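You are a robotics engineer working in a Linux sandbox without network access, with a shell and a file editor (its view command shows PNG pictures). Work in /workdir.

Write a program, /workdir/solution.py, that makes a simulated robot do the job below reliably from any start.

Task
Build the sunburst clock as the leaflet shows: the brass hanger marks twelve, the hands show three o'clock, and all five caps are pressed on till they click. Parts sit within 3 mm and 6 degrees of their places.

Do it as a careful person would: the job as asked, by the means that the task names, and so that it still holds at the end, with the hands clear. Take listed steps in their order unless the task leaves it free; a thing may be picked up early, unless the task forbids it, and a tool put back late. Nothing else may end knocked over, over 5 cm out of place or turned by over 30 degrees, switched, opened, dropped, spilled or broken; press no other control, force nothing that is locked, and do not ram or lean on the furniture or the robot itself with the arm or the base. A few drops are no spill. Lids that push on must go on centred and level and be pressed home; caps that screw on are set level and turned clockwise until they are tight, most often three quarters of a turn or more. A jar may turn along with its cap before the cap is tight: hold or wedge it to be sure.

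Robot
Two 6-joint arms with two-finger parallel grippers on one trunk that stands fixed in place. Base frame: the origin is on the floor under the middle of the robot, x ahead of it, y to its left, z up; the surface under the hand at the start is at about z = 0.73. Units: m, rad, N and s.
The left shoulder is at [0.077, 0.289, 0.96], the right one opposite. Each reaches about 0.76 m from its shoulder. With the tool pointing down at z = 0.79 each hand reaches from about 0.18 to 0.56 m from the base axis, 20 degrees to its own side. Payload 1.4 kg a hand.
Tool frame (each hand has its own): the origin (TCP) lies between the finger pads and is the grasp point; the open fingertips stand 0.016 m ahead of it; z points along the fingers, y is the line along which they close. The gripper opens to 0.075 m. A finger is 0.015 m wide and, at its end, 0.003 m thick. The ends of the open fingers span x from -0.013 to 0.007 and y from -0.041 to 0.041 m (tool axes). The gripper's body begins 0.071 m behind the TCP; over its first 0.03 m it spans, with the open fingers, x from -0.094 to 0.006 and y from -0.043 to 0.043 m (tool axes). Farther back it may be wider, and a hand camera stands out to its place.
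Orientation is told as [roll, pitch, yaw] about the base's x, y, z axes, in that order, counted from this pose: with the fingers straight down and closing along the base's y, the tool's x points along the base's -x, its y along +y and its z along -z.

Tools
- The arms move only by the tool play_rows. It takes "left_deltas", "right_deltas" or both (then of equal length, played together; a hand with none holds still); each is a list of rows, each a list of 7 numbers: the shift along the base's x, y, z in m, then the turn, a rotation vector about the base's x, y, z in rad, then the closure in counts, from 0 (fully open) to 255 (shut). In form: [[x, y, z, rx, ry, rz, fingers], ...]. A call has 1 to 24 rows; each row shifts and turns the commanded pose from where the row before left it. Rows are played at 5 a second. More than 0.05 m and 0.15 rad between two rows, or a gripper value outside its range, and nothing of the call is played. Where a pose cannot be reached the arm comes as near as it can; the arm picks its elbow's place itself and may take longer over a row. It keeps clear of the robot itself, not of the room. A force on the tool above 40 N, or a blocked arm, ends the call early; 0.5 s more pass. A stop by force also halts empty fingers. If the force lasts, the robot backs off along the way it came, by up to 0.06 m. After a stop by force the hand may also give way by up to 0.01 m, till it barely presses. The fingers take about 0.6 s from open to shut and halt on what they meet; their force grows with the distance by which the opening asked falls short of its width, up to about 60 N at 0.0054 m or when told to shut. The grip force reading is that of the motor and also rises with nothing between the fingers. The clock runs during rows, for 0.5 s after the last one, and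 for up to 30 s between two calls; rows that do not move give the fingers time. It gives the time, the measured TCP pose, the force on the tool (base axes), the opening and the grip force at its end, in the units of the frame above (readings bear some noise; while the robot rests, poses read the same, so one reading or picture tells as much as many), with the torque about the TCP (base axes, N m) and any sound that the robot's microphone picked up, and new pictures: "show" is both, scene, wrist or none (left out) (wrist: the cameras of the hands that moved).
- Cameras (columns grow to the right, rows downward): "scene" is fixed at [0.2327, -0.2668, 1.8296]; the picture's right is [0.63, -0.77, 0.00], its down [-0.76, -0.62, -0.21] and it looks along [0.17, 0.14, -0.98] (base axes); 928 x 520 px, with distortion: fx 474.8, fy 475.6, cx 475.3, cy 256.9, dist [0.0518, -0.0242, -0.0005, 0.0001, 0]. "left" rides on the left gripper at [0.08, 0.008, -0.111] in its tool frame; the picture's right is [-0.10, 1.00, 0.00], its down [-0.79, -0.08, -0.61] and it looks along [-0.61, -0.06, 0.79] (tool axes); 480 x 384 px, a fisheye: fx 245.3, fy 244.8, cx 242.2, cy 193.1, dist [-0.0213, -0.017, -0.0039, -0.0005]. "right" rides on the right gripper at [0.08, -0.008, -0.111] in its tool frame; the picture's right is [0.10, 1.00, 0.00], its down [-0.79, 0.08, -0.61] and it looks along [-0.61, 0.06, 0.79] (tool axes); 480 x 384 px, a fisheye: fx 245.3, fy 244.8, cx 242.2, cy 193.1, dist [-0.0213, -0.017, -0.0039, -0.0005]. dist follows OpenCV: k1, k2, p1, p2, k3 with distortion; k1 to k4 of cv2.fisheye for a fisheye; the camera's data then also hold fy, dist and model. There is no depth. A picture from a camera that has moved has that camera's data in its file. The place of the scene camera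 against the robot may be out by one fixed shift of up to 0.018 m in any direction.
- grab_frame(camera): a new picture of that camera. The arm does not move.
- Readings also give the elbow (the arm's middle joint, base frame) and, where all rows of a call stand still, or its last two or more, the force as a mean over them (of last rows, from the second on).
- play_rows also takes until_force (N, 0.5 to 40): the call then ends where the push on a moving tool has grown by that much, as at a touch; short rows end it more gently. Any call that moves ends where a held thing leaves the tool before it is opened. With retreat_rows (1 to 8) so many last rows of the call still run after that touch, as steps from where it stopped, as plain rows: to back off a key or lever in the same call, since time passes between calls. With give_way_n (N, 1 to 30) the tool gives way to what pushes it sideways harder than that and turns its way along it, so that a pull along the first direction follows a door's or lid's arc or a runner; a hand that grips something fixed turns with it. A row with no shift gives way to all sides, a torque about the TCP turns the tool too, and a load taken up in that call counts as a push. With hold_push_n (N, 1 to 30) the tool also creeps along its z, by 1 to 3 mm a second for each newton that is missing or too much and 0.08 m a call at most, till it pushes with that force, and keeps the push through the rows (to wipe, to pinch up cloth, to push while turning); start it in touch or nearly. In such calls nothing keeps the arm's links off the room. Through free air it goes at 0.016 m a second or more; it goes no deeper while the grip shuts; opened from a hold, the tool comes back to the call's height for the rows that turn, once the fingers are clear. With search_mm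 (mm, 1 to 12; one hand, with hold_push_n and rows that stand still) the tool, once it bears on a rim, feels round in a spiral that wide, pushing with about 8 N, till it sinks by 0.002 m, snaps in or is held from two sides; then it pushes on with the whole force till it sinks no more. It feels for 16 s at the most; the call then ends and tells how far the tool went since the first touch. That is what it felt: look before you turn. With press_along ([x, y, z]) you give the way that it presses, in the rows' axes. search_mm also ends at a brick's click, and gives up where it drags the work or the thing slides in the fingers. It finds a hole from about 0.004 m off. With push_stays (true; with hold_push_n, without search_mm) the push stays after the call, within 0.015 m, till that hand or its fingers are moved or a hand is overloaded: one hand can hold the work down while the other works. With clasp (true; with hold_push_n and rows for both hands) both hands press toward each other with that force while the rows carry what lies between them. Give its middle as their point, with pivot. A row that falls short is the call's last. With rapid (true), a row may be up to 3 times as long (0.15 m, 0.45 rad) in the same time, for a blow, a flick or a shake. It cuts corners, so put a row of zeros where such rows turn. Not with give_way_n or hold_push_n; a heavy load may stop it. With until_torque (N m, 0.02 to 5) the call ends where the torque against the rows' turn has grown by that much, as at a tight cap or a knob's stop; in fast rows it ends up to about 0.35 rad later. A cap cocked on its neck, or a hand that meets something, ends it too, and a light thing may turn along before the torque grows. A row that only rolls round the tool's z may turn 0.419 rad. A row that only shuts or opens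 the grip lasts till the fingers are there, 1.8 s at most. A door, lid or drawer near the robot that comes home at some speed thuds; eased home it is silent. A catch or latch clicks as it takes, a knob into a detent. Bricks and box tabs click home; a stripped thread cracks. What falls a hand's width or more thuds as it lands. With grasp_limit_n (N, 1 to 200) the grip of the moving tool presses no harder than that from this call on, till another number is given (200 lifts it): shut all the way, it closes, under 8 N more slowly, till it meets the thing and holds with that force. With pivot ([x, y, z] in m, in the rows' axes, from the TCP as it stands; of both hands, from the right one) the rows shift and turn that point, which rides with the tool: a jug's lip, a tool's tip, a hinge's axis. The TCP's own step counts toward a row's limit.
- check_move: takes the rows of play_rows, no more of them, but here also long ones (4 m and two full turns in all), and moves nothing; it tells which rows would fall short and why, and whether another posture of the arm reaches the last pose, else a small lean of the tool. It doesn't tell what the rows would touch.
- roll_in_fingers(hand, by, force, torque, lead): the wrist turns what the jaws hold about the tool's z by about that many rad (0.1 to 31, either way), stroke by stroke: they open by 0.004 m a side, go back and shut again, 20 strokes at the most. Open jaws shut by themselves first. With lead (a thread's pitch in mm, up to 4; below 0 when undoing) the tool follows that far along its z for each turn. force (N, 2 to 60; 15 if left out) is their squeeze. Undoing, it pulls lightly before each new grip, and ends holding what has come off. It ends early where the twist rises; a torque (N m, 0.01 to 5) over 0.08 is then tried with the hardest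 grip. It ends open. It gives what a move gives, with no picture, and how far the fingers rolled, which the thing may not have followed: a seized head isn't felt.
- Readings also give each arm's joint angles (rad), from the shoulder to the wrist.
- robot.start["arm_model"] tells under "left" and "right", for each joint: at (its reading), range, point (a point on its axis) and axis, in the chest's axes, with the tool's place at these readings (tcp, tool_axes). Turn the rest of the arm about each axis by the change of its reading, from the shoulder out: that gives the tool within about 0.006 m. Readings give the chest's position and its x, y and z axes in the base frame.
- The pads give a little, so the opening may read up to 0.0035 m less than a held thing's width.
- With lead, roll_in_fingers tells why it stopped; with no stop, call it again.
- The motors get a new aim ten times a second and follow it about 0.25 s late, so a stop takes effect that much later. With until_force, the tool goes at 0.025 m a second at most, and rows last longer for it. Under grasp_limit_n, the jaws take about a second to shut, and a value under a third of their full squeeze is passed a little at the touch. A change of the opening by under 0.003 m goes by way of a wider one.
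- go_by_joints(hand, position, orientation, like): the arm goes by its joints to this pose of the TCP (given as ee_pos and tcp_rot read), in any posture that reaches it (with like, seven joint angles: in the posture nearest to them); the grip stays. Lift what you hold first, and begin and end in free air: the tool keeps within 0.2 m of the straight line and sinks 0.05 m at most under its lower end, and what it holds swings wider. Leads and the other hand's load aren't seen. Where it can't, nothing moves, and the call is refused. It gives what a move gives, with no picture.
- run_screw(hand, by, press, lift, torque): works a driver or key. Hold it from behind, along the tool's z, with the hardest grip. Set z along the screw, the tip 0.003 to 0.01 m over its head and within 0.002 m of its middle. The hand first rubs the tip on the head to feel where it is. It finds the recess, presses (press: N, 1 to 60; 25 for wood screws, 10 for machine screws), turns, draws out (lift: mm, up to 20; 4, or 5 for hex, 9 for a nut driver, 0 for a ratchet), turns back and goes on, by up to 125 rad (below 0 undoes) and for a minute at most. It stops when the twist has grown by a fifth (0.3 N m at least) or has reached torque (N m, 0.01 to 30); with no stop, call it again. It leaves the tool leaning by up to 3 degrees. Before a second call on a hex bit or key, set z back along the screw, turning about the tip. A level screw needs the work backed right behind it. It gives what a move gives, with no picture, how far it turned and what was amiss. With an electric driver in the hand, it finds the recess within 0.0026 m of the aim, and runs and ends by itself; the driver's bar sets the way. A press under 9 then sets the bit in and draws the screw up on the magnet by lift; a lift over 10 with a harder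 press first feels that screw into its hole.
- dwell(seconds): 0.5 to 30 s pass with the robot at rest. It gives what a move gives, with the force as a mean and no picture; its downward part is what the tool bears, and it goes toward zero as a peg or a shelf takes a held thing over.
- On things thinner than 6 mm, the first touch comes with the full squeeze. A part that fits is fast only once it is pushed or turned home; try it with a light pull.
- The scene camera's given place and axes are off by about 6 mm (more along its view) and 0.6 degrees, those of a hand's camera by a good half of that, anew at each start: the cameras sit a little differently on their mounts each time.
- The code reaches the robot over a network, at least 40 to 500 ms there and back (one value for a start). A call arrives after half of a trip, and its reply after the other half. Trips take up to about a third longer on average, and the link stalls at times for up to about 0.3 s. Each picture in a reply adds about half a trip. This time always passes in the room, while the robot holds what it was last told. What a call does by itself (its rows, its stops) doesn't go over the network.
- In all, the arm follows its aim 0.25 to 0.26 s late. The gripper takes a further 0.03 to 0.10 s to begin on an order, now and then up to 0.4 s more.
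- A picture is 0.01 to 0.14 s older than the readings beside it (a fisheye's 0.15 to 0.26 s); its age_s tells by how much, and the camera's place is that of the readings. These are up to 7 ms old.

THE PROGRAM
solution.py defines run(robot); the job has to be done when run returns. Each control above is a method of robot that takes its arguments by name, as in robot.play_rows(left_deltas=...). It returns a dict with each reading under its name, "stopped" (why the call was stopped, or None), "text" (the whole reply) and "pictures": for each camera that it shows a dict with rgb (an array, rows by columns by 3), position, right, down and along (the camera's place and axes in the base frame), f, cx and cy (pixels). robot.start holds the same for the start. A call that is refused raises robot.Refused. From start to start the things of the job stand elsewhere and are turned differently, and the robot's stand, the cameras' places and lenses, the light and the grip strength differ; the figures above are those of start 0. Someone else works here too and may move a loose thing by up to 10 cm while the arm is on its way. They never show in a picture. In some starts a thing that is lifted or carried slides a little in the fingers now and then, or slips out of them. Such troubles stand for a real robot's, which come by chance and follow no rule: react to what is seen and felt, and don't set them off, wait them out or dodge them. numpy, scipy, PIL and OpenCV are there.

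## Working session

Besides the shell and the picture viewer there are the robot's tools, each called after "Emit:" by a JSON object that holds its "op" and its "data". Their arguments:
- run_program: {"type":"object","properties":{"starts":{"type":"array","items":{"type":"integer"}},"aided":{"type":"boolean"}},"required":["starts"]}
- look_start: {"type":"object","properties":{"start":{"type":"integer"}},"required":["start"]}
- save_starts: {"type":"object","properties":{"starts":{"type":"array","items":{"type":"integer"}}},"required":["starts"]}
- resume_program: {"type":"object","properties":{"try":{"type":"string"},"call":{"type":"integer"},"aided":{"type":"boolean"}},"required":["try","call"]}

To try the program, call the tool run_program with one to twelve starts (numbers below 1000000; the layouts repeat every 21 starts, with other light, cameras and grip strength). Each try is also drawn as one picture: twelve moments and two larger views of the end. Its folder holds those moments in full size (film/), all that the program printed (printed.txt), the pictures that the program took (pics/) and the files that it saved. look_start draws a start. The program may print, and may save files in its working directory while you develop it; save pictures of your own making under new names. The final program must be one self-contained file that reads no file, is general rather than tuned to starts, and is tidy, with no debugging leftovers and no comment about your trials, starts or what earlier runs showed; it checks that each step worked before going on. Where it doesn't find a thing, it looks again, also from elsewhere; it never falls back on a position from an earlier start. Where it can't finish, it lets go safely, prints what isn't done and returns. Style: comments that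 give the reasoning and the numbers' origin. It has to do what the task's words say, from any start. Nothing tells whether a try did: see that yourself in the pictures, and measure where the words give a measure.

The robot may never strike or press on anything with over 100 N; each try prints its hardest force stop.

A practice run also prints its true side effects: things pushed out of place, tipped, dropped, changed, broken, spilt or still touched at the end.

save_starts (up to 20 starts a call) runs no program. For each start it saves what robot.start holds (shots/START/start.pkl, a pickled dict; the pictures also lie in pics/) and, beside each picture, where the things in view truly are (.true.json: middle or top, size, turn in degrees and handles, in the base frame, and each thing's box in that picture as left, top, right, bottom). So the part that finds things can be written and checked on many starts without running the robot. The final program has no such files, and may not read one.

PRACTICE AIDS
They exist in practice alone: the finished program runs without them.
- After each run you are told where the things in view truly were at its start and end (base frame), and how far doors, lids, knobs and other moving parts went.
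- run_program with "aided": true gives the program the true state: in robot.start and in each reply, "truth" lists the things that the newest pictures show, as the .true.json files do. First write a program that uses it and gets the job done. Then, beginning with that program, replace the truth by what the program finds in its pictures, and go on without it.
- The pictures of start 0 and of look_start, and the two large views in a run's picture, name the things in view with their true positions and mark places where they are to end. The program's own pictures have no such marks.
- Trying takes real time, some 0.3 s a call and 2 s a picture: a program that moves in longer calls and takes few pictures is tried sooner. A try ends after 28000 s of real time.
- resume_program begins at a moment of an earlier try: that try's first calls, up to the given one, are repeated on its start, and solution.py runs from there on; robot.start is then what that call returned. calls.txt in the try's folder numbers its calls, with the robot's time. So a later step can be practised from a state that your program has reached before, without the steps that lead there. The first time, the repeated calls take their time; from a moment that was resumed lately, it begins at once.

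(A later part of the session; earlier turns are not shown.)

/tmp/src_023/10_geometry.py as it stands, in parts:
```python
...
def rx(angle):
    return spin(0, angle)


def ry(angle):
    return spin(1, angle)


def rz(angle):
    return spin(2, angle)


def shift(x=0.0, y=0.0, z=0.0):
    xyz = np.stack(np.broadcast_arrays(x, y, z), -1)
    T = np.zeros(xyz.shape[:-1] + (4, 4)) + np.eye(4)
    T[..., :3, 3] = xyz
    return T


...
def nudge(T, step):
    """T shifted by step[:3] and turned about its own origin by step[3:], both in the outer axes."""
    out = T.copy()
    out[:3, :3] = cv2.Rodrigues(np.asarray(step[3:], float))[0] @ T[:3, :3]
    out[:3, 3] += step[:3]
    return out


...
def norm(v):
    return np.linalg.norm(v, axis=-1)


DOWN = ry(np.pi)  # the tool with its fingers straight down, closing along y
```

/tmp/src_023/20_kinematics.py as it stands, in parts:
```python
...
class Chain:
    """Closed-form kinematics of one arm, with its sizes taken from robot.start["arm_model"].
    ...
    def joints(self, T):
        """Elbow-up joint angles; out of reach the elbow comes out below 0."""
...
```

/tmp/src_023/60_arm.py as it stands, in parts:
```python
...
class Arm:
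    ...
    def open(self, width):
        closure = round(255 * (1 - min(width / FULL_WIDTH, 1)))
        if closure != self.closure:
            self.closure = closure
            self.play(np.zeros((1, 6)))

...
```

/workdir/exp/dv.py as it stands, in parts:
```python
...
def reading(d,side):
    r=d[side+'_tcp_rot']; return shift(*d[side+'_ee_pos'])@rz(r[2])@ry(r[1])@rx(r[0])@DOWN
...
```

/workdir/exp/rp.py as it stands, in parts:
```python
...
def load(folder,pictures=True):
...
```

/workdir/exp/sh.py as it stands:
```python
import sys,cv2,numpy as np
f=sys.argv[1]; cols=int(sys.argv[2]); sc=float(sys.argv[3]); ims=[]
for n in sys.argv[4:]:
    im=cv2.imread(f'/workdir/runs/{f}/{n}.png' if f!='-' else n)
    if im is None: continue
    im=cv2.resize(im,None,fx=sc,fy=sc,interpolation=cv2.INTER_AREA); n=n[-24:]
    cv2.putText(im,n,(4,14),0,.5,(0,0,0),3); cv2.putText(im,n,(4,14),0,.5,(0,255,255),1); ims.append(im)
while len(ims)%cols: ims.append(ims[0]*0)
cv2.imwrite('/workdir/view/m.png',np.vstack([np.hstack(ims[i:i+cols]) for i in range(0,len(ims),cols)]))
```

```bash
cd /workdir/exp; python3 - <<'E'
from dv import *
np.set_printoptions(precision=4,suppress=True,linewidth=200)
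L=rp.load('/workdir/runs/023_start12',False)
for i in (216,219,220):
    n,k,r=L[i]; print(i); print(np.array(k['right_deltas'])); print([l for l in r['text'].split('\n') if not l.startswith(('left','truth'))][:14])
E
python3 sh.py - 4 0.6 ../runs/023_start12/s/0{199,203,208,218}_seen.jpg
```

```text
216
[[ 0.0003  0.0007 -0.0002  0.026  -0.0225 -0.0457 85.    ]
 [ 0.0011  0.0056 -0.013   0.0024  0.0064  0.0167 85.    ]
 [ 0.      0.0003 -0.0153  0.0001  0.      0.     85.    ]
 [-0.0001  0.     -0.0077  0.      0.0001  0.     85.    ]
 [ 0.      0.      0.      0.      0.      0.     85.    ]]
['clock: 445.8', 'right_ee_pos: [0.6507, -0.5914, 0.7852]', 'right_tcp_rot: [0.044, -0.827, -0.9]', 'right_ft_force: [-1.5, 1.9, 2.8]', 'right_torque: [-0.01, 0.1, 0.02]', 'right_width: 0.0504', 'right_grasp_force: 0.1', 'right_joint angles: [-0.401, 1.288, 0.0, 0.726, 0.349, 1.89, 0.347]', 'right_elbow: [0.312, -0.4069, 1.034]', "right joints allow a turn about the tool's z of: [1.745, -2.443]", 'chest position: [0.0, 0.0, 0.96]', 'chest axes: [[1.0, 0.0, 0.0], [0.0, 1.0, 0.0], [0.0, 0.0, 1.0]]']
219
[[ 0.0001 -0.001   0.0002  0.0053  0.0038  0.0048 57.    ]
 [ 0.002  -0.0034 -0.0007  0.003  -0.0015 -0.0048 57.    ]
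 [ 0.0031 -0.0014 -0.0006  0.0031 -0.0015 -0.0014 57.    ]
 [ 0.0015 -0.0006 -0.0004  0.0013 -0.0006 -0.0003 57.    ]
 [ 0.      0.      0.      0.      0.      0.     57.    ]]
['clock: 450.0', 'right_ee_pos: [0.6755, -0.603, 0.8181]', 'right_tcp_rot: [0.131, -0.915, -0.965]', 'right_ft_force: [-19.3, 9.5, 6.2]', 'right_torque: [-0.06, 0.13, 0.05]', 'right_width: 0.0584', 'right_grasp_force: 0.0', 'right_joint angles: [-0.403, 1.342, 0.0, 0.546, 0.372, 1.883, 0.349]', 'right_elbow: [0.315, -0.4089, 1.0199]', "right joints allow a turn about the tool's z of: [1.571, -0.349]", 'chest position: [-0.0001, 0.0001, 0.96]', 'chest axes: [[1.0, 0.0, 0.0001], [0.0, 1.0, -0.0001], [-0.0001, 0.0001, 1.0]]']
220
[[ 0.0167 -0.0034  0.0325 -0.047  -0.0835  0.0073 57.    ]
 [-0.0011  0.0004 -0.0024  0.0051  0.006   0.0002 57.    ]
 [-0.002   0.0007 -0.0044  0.0085  0.0111  0.0004 57.    ]
 [-0.0033  0.0009 -0.0065  0.0083  0.0167 -0.0013 57.    ]
 [-0.003   0.0012 -0.0064  0.0076  0.0174  0.0002 57.    ]
 [-0.0031  0.0013 -0.0064  0.0076  0.0174  0.0003 57.    ]
 [-0.0021  0.0009 -0.0043  0.005   0.0116  0.0002 57.    ]
 [-0.001   0.0004 -0.0021  0.0025  0.0058  0.0001 57.    ]
 [ 0.      0.      0.      0.      0.      0.     57.    ]]
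['clock: 453.1', 'right_ee_pos: [0.6745, -0.6002, 0.8089]', 'right_tcp_rot: [0.119, -0.911, -0.951]', 'right_ft_force: [5.7, -2.2, -1.0]', 'right_torque: [-0.04, -0.02, 0.01]', 'right_width: 0.0585', 'right_grasp_force: 0.0', 'right_joint angles: [-0.4, 1.339, 0.0, 0.586, 0.34, 1.885, 0.344]', 'right_elbow: [0.3149, -0.4079, 1.0211]', "right joints allow a turn about the tool's z of: [1.745, -2.443]", 'chest position: [0.0, 0.0, 0.96]', 'chest axes: [[1.0, 0.0, 0.0], [0.0, 1.0, 0.0], [0.0, 0.0, 1.0]]']
```

View /workdir/view/m.png

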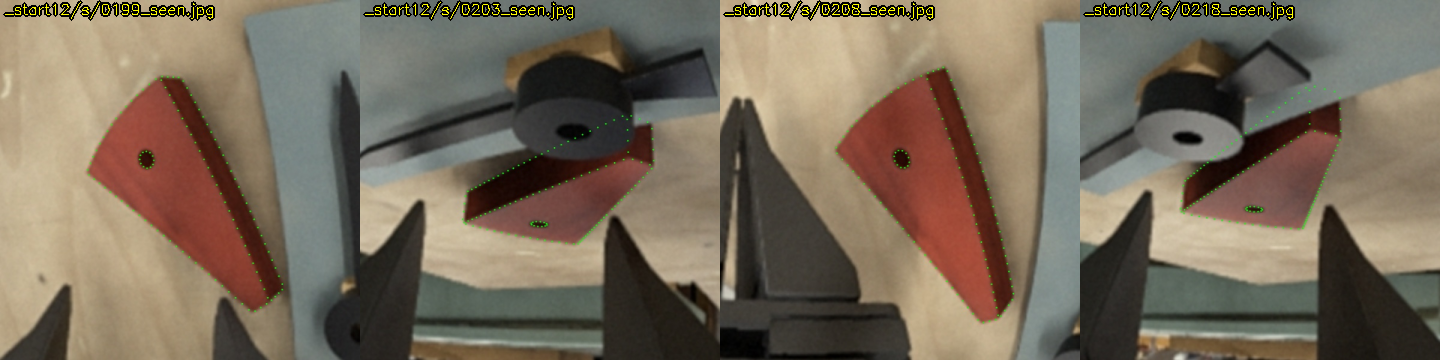

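```bash
cd /workdir/exp; cat > st2.py <<'E'
from dv import *
import glob
np.set_printoptions(precision=3,suppress=True,linewidth=200)
D=[]
for f in sorted(glob.glob('/workdir/runs/02[0-3]_start*')):
    L=rp.load(f,False); ch={s:Chain(L[0][2],s) for s in('left','right')}; cmd={}
    for i,(n,k,r) in enumerate(L):
        if not isinstance(r,dict): continue
        if n=='go_by_joints':
            o=k['orientation']; cmd[k['hand']]=shift(*k['position'])@rz(o[2])@ry(o[1])@rx(o[0])@DOWN
        if n=='play_rows':
            s='left' if 'left_deltas' in k else 'right'
            if r['stopped'] or 'out of reach' in r['text']: cmd={}
            if s not in cmd: continue
            for row in k[s+'_deltas']: cmd[s]=nudge(cmd[s],np.array(row[:6]))
            if np.abs(k[s+'_deltas'][-1][:6]).max()<1e-3:
                a,b=ch[s].joints(cmd[s]),ch[s].joints(reading(r,s)); D.append((f[-11:],i,s,a,b,(reading(r,s)-cmd[s])[:3,3]*1e3))
pickle.dump(D,open('/tmp/st2.pkl','wb'))
A=np.array([d[3] for d in D]); B=np.array([d[4] for d in D]); E=np.array([d[5] for d in D])
for lo,hi in zip([0,.2,.25,.3,.35,.4,.45,.5,.6,.7],[.2,.25,.3,.35,.4,.45,.5,.6,.7,.9]):
    m=(A[:,2]>=lo)&(A[:,2]<hi)
    if m.any(): print(lo,m.sum(),'dz pct',np.percentile(E[m,2],[5,50,75,90,98]).round(),'dq',np.median(B[m]-A[m],0))
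for d in D:
    if d[3][2]<.36 : print(d[0],d[1],d[2][0],d[3][1:5],(d[4]-d[3])[1:4],d[5].round())
E
python3 st2.py | head -90
```

```text
0 46 dz pct [ 0.  4.  5.  9. 24.] dq [-0.    -0.039  0.06  -0.037  0.003 -0.002]
0.2 28 dz pct [-4.  1.  5.  6. 10.] dq [-0.003 -0.025  0.029 -0.023  0.002  0.   ]
0.25 45 dz pct [-6.  5. 18. 46. 49.] dq [ 0.001 -0.017  0.005 -0.013  0.004 -0.002]
0.3 45 dz pct [-11.   8.  13.  22.  50.] dq [ 0.001 -0.015  0.005 -0.012  0.002 -0.   ]
0.35 69 dz pct [-14.   5.  10.  13.  17.] dq [ 0.001 -0.012  0.008 -0.002  0.003 -0.001]
0.4 98 dz pct [-14.   2.   7.  11.  13.] dq [ 0.    -0.004  0.002  0.001  0.001 -0.   ]
0.45 113 dz pct [-18.   6.   9.  12.  18.] dq [-0.    -0.009  0.004 -0.001 -0.001 -0.001]
0.5 376 dz pct [-14.   5.   9.  11.  21.] dq [-0.    -0.01   0.003  0.    -0.    -0.001]
0.6 492 dz pct [-13.   4.   9.  11.  19.] dq [-0.    -0.009  0.002 -0.     0.    -0.   ]
0.7 1253 dz pct [-12.   2.   8.  10.  16.] dq [-0.    -0.003  0.     0.001  0.     0.   ]
020_start12 96 r [ 1.492  0.331  0.309 -0.016] [-0.023  0.005 -0.013] [ 4.  2. 17.]
020_start12 98 r [ 1.469  0.336  0.295 -0.016] [ 0.011 -0.03   0.014] [1. 2. 3.]
020_start16 48 r [1.499 0.271 0.579 0.021] [-0.034  0.01  -0.004] [ 5. -2. 19.]
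020_start16 50 r [1.465 0.281 0.574 0.023] [ 0.     0.015 -0.008] [-2.  1. -5.]
020_start19 86 r [ 1.552  0.302  0.3   -0.184] [-0.029  0.01   0.002] [ 3. -1. 15.]
020_start19 88 r [ 1.523  0.313  0.301 -0.184] [ 0.002  0.012 -0.012] [-1.  0. -5.]
021_start27 151 l [1.34  0.32  1.789 0.046] [ 0.01  -0.004  0.004] [-2. -1. -3.]
/022_start0 413 l [1.573 0.267 0.399 0.066] [-0.014 -0.005  0.016] [ 2. -0.  9.]
/022_start0 415 l [1.56  0.262 0.414 0.058] [0.004 0.006 0.   ] [-2.  0. -5.]
/022_start0 417 l [1.68  0.06  0.512 0.071] [-0.012  0.048 -0.026] [-3. -0. -8.]
/022_start0 418 l [1.679 0.062 0.511 0.062] [-0.035  0.005 -0.037] [12.  0. 30.]
/022_start0 427 l [ 1.569  0.271  0.398 -0.057] [-0.021  0.024  0.003] [-1. -0.  4.]
/022_start0 429 l [ 1.548  0.295  0.401 -0.049] [-0.011  0.02  -0.012] [-0. -0.  1.]
/022_start0 431 l [ 1.627  0.166  0.457 -0.058] [-0.007  0.008 -0.004] [-1. -4.  2.]
/022_start0 441 l [ 1.557  0.299  0.382 -0.058] [-0.009 -0.024  0.024] [ 3. -2. 11.]
/022_start0 443 l [ 1.548  0.275  0.406 -0.049] [ 0.008 -0.01   0.009] [-1.  1. -3.]
/022_start0 445 l [ 1.706  0.005  0.539 -0.059] [-0.052  0.049 -0.047] [ 7. -7. 24.]
022_start11 445 r [ 1.329  0.238  1.771 -0.086] [-0.002  0.008 -0.024] [ 4.  0. -3.]
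022_start11 446 r [ 1.328  0.24   1.77  -0.086] [-0.01   0.024 -0.028] [ 3. -3. -2.]
022_start11 447 r [ 1.34   0.233  1.765 -0.074] [-0.004 -0.    -0.009] [ 3. -1.  1.]
022_start11 448 r [ 1.34   0.233  1.764 -0.074] [-0.017  0.027 -0.026] [ 3. -0.  1.]
022_start11 449 r [ 1.34   0.233  1.765 -0.074] [-0.01   0.015 -0.018] [3. 0. 1.]
022_start11 450 r [ 1.384  0.14   1.813 -0.089] [-0.025  0.05  -0.036] [ 2. -6. -1.]
022_start11 452 r [ 1.369  0.203  1.802 -0.086] [-0.039  0.047 -0.044] [ 6. -3.  5.]
022_start11 453 r [ 1.37   0.2    1.803 -0.086] [-0.03   0.032 -0.021] [ 3. -3.  5.]
022_start11 454 r [ 1.37   0.201  1.803 -0.079] [-0.028  0.031 -0.023] [ 3. -1.  5.]
022_start11 455 r [ 1.369  0.203  1.802 -0.088] [-0.025  0.028 -0.021] [ 3. -3.  4.]
022_start11 457 r [ 1.38   0.172  1.804 -0.07 ] [-0.038  0.062 -0.028] [-1. -0.  4.]
022_start11 458 r [ 1.379  0.175  1.803 -0.07 ] [-0.036  0.057 -0.026] [-1. -1.  4.]
022_start11 459 r [ 1.38   0.173  1.804 -0.07 ] [-0.032  0.049 -0.021] [-1.  2.  4.]
022_start11 460 r [ 1.38   0.173  1.804 -0.07 ] [-0.032  0.05  -0.022] [-1.  2.  4.]
022_start11 462 r [ 1.387  0.155  1.806 -0.067] [-0.031  0.052 -0.017] [-2. -1.  3.]
022_start11 463 r [ 1.387  0.155  1.806 -0.067] [-0.03   0.053 -0.017] [-2.  0.  3.]
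022_start11 464 r [ 1.386  0.156  1.806 -0.067] [-0.035  0.062 -0.023] [-3. -0.  3.]
022_start11 465 r [ 1.385  0.158  1.805 -0.067] [-0.027  0.045 -0.013] [-2.  0.  3.]
022_start11 467 r [ 1.385  0.158  1.805 -0.067] [-0.038  0.074 -0.036] [-2. -0.  1.]
022_start11 468 r [ 1.304  0.287  1.745 -0.069] [ 0.015 -0.001 -0.004] [-2.  5. -6.]
022_start11 469 r [ 1.401  0.133  1.827 -0.084] [-0.061  0.106 -0.058] [ 0. -3.  3.]
022_start11 470 r [ 1.362  0.21   1.788 -0.076] [-0.026  0.034 -0.021] [1. 3. 3.]
022_start11 472 r [ 1.337  0.244  1.768 -0.076] [-0.    -0.002  0.004] [-0.  1.  1.]
022_start11 771 r [1.203 0.293 1.735 0.06 ] [ 0.011  0.022 -0.016] [ -3.   0. -10.]
022_start14 480 r [1.319 0.216 1.648 0.028] [-0.037  0.068 -0.083] [10.  3. -1.]
022_start14 481 r [1.319 0.215 1.648 0.016] [-0.034  0.062 -0.077] [11. -3. -0.]
022_start14 482 r [1.338 0.206 1.639 0.016] [-0.045  0.057 -0.063] [11. -3.  6.]
022_start14 483 r [1.337 0.208 1.638 0.016] [-0.045  0.055 -0.065] [12. -2.  6.]
022_start14 484 r [1.337 0.208 1.638 0.016] [-0.035  0.04  -0.065] [13. -1.  5.]
022_start14 485 r [1.394 0.086 1.703 0.017] [-0.066  0.106 -0.088] [8. 3. 5.]
022_start14 487 r [1.411 0.047 1.713 0.034] [-0.097  0.174 -0.119] [5. 5. 4.]
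022_start14 488 r [1.407 0.055 1.708 0.022] [-0.077  0.133 -0.093] [5. 3. 4.]
022_start14 489 r [1.406 0.056 1.708 0.022] [-0.066  0.112 -0.08 ] [5. 2. 4.]
022_start14 490 r [1.409 0.05  1.711 0.022] [-0.07   0.12  -0.084] [5. 2. 4.]
022_start14 492 r [1.401 0.067 1.701 0.018] [-0.048  0.074 -0.054] [4. 3. 5.]
022_start14 493 r [1.403 0.064 1.703 0.018] [-0.06   0.098 -0.069] [5. 2. 5.]
022_start14 494 r [1.408 0.054 1.708 0.018] [-0.065  0.108 -0.076] [5. 2. 5.]
022_start14 495 r [1.404 0.062 1.704 0.018] [-0.052  0.081 -0.062] [6. 0. 5.]
022_start14 497 r [1.409 0.046 1.702 0.015] [-0.058  0.098 -0.06 ] [2. 2. 4.]
022_start14 498 r [1.418 0.028 1.711 0.015] [-0.069  0.122 -0.073] [ 3. -0.  4.]
022_start14 499 r [1.418 0.028 1.711 0.015] [-0.063  0.11  -0.065] [ 3. -0.  4.]
022_start14 500 r [1.409 0.045 1.702 0.015] [-0.062  0.107 -0.068] [3. 0. 4.]
022_start14 502 r [1.409 0.045 1.702 0.015] [-0.058  0.111 -0.068] [2. 0. 1.]
022_start14 503 r [1.319 0.201 1.608 0.023] [ 0.004  0.009 -0.005] [ 0. -5. -4.]
022_start14 504 r [1.383 0.113 1.657 0.019] [-0.052  0.085 -0.049] [0. 4. 4.]
022_start14 505 r [1.364 0.151 1.638 0.031] [-0.039  0.059 -0.039] [ 3. -1.  4.]
022_start14 507 r [1.325 0.21  1.599 0.03 ] [-0.034  0.066 -0.042] [0. 0. 0.]
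022_start14 519 r [1.303 0.34  1.668 0.074] [-0.026 -0.031 -0.112] [37. 10. 10.]
022_start14 520 r [1.303 0.341 1.667 0.061] [-0.038 -0.007 -0.128] [38.  8. 10.]
022_start14 521 r [1.303 0.341 1.667 0.061] [-0.033 -0.016 -0.122] [38.  8. 10.]
022_start14 522 r [1.303 0.341 1.667 0.061] [-0.059  0.034 -0.153] [37.  8. 10.]
022_start14 524 r [1.303 0.341 1.667 0.061] [-0.046  0.036 -0.04 ] [ 9. -2. 11.]
022_start14 526 r [1.278 0.353 1.644 0.079] [-0.044  0.062 -0.043] [1. 3. 5.]
022_start14 534 r [1.3   0.313 1.736 0.128] [ 0.003 -0.007 -0.001] [ 2. -1. -0.]
022_start17 541 r [ 1.317  0.265  1.679 -0.   ] [-0.013 -0.008 -0.049] [16. -0.  5.]
022_start17 542 r [ 1.317  0.265  1.679 -0.013] [-0.022  0.008 -0.056] [16. -3.  5.]
022_start17 543 r [ 1.336  0.255  1.67  -0.013] [-0.017 -0.025 -0.023] [15. -2. 11.]
022_start17 544 r [ 1.335  0.257  1.669 -0.013] [-0.045  0.03  -0.054] [14. -1. 11.]
022_start17 545 r [ 1.335  0.257  1.669 -0.013] [-0.02  -0.022 -0.024] [15. -0. 12.]
022_start17 546 r [ 1.391  0.139  1.732 -0.012] [-0.046  0.04  -0.053] [11.  3. 10.]
022_start17 551 r [1.2   0.326 1.75  0.1  ] [ 0.023  0.006 -0.004] [ -3.  -3. -11.]
/022_start2 530 r [1.327 0.282 1.672 0.04 ] [-0.052 -0.013 -0.17 ] [49. 19. 18.]
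/022_start2 533 r [1.224 0.269 1.522 0.049] [ 0.016 -0.021 -0.013] [ 5.  3. -3.]
```

```bash
cd /workdir/exp; python3 - <<'E'
from dv import *
np.set_printoptions(precision=3,suppress=True,linewidth=200)
D=pickle.load(open('/tmp/st2.pkl','rb'))
n=0
for d in D:
    if norm(d[5])>30 and ('023' in d[0] or d[3][2]<.5) and not (d[0].endswith('t12') and d[1]>300): print(d[0],d[1],d[2][0],d[3][:],(d[4]-d[3])[1:5],d[5].round()); n+=1
    if n>45: break
L=rp.load('/workdir/runs/023_start12',False)
for i in range(228,310):
    n,k,r=L[i]
    if isinstance(r,dict) and r.get('stopped'): print(i,r['stopped'][:100],r['right_ee_pos'],r['right_ft_force'],r['right_joint angles'])
print(L[0][2]['chest position'],L[0][2]['right_ee_pos'])
E
grep calibrated ../runs/023_start12/log.txt | cut -c1-200
```

```text
/022_start0 418 l [-0.205  1.679  0.062  0.511  0.062 -1.485] [-0.035  0.005 -0.037  0.002] [12.  0. 30.]
022_start14 519 r [ 0.363  1.303  0.34   1.668  0.074 -0.205] [-0.026 -0.031 -0.112 -0.   ] [37. 10. 10.]
022_start14 520 r [ 0.363  1.303  0.341  1.667  0.061 -0.188] [-0.038 -0.007 -0.128  0.012] [38.  8. 10.]
022_start14 521 r [ 0.363  1.303  0.341  1.667  0.061 -0.188] [-0.033 -0.016 -0.122  0.012] [38.  8. 10.]
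022_start14 522 r [ 0.363  1.303  0.341  1.667  0.061 -0.189] [-0.059  0.034 -0.153  0.012] [37.  8. 10.]
/022_start2 530 r [ 0.343  1.327  0.282  1.672  0.04  -0.117] [-0.052 -0.013 -0.17   0.007] [49. 19. 18.]
/022_start2 564 r [ 0.34   1.217  0.238  1.642  0.011 -0.122] [-0.013  0.027 -0.143  0.001] [29. 11. -2.]
023_start10 596 r [ 0.069  0.859  1.29   1.135 -0.028  1.367] [-0.056 -0.026  0.007 -0.072] [18. 12. 30.]
023_start10 674 r [-0.062  0.849  1.294  1.108 -0.015 -1.114] [-0.058 -0.035  0.009  0.046] [21. -8. 30.]
023_start10 726 r [-0.099  1.03   1.007  1.244 -0.01   1.722] [-0.07  -0.04  -0.02  -0.072] [33.  9. 43.]
023_start10 952 r [-0.046  0.808  1.224  1.217  0.087  0.995] [-0.053 -0.031  0.017 -0.036] [15.  6. 27.]
023_start12 219 r [-0.408  1.411  0.274  0.7    0.306  0.356] [-0.07   0.034 -0.09   0.007] [20. -7. 45.]
023_start12 220 r [-0.404  1.411  0.274  0.7    0.305  0.352] [-0.071  0.07  -0.118  0.01 ] [18. -6. 36.]
023_start12 221 r [-0.404  1.422  0.275  0.687  0.306  0.356] [-0.083  0.079 -0.117  0.01 ] [18. -6. 40.]
023_start12 223 r [-0.409  1.426  0.276  0.691  0.306  0.358] [-0.102  0.098 -0.127  0.009] [19. -6. 46.]
023_start12 225 r [-0.409  1.431  0.275  0.696  0.305  0.358] [-0.102  0.088 -0.118  0.011] [20. -6. 49.]
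023_start12 239 r [-0.486  0.53   1.374  0.673 -0.034  0.851] [ 0.053  0.02  -0.012 -0.028] [ -9.   4. -30.]
023_start12 241 r [-0.131  0.526  1.322  0.697  0.05  -0.703] [ 0.031  0.087 -0.073  0.06 ] [-13.   3. -35.]
023_start12 243 r [-0.375  1.396  0.306  0.619  0.089  0.077] [-0.078  0.019 -0.081 -0.019] [27.  6. 57.]
023_start12 245 r [-0.471  0.545  1.329  0.703 -0.027  0.649] [ 0.056  0.029 -0.001 -0.009] [-13.   8. -36.]
023_start12 247 r [-0.182  0.512  1.333  0.716  0.05  -0.78 ] [ 0.028  0.091 -0.078  0.065] [-13.   4. -34.]
023_start12 254 r [-0.581  0.515  1.361  0.703 -0.026  0.912] [ 0.051  0.043 -0.044 -0.048] [ -8.   4. -33.]
023_start12 272 r [-0.478  0.52   1.288  0.769 -0.028  0.684] [ 0.044  0.046 -0.035 -0.012] [ -9.   4. -33.]
023_start12 274 r [-0.095  0.51   1.322  0.73   0.052 -0.751] [ 0.026  0.09  -0.071  0.063] [-14.   5. -34.]
023_start12 286 r [-0.365  1.289  0.882 -0.138  0.046 -1.556] [ 0.069  0.033 -0.125  0.074] [-10.   6. -31.]
023_start12 289 r [-0.348  1.261  0.911 -0.267  0.145 -1.572] [ 0.077  0.036 -0.139  0.063] [-11.   7. -34.]
023_start12 293 r [-0.548  0.513  1.299  0.767 -0.033  0.786] [ 0.05   0.039 -0.025 -0.021] [ -9.   4. -34.]
023_start13 605 r [0.016 0.857 1.26  1.094 0.068 0.771] [-0.053 -0.03   0.023 -0.035] [15.  6. 27.]
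023_start13 651 r [ 0.305  0.893  1.235  1.14  -0.036  1.58 ] [-0.06  -0.038 -0.014 -0.07 ] [24. 19. 36.]
023_start13 701 r [ 0.1    1.092  0.874  1.301 -0.031  1.641] [-0.067 -0.037 -0.013 -0.073] [27. 13. 43.]
023_start13 853 r [ 0.382  0.805  1.249  1.173 -0.022 -1.204] [-0.064 -0.031  0.006  0.048] [21.  0. 33.]
023_start15 657 r [ 0.235  0.71   1.55   0.963  0.034 -1.588] [-0.054 -0.033 -0.022  0.07 ] [30. -4. 30.]
023_start15 697 r [0.352 0.928 1.143 1.162 0.041 1.405] [-0.06  -0.033  0.009 -0.044] [18. 12. 34.]
023_start15 740 r [ 0.357  1.033  0.997  1.205  0.04  -1.722] [-0.072 -0.038 -0.021  0.071] [34.  0. 45.]
023_start15 875 r [ 0.348  0.842  1.171  1.2   -0.063 -0.956] [-0.055 -0.031  0.024  0.037] [14. -1. 29.]
023_start16 916 r [ 0.174  0.78   1.427  1.03  -0.063 -1.367] [-0.065 -0.03   0.006  0.051] [23. -3. 32.]
023_start16 1214 r [ 0.38   0.909  0.906  1.268  0.124 -1.684] [ 0.05   0.032 -0.047  0.008] [ -4.  -8. -31.]
023_start16 1216 r [-0.404  0.682  1.603  0.95  -0.168  1.185] [-0.074 -0.045  0.011  0.009] [ 23. -18.  32.]
023_start16 1218 r [-0.406  0.739  1.613  0.891 -0.199  1.181] [-0.108 -0.053  0.056 -0.005] [ 23. -22.  47.]
023_start16 1219 r [-0.405  0.739  1.613  0.891 -0.187  1.182] [-0.106 -0.055  0.056 -0.019] [ 24. -20.  47.]
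023_start16 1220 r [-0.405  0.739  1.613  0.891 -0.186  1.182] [-0.103 -0.059  0.058 -0.022] [ 24. -20.  47.]
023_start16 1225 r [-0.067  0.747  1.483  0.986  0.087 -1.088] [-0.058 -0.008  0.142  0.08 ] [-22. -16.  32.]
023_start16 1226 r [-0.067  0.747  1.483  0.986  0.087 -1.088] [-0.058 -0.007  0.145  0.083] [-22. -15.  32.]
023_start16 1230 r [-0.104  0.799  1.383  0.997  0.092 -1.389] [-0.078 -0.008  0.156  0.   ] [-20.   8.  34.]
023_start16 1233 r [-0.507  0.858  1.426  1.074 -0.447  1.162] [-0.053 -0.015  0.075 -0.069] [ 5.  7. 32.]
023_start16 1258 r [-0.512  0.669  1.629  0.927 -0.129  1.079] [-0.038 -0.06  -0.218  0.129] [ 54. -75.  18.]
[0.0, 0.0, 0.96] [0.2692, -0.4554, 1.0202]
29|54 calibrated right [ 1.  -0.3  0.9  6.5 -1.1  0.1] [0.7 0.7 0.6 0.8 0.6 0.7 0.6 0.4 0.5 0.6 0.6 0.7 0.6]
46|90 calibrated left [ 1.6  0.8  0.6  0.9  1.5 -0.5] [0.5 0.5 0.5 0.6 0.5 0.5 0.5 0.4]
```

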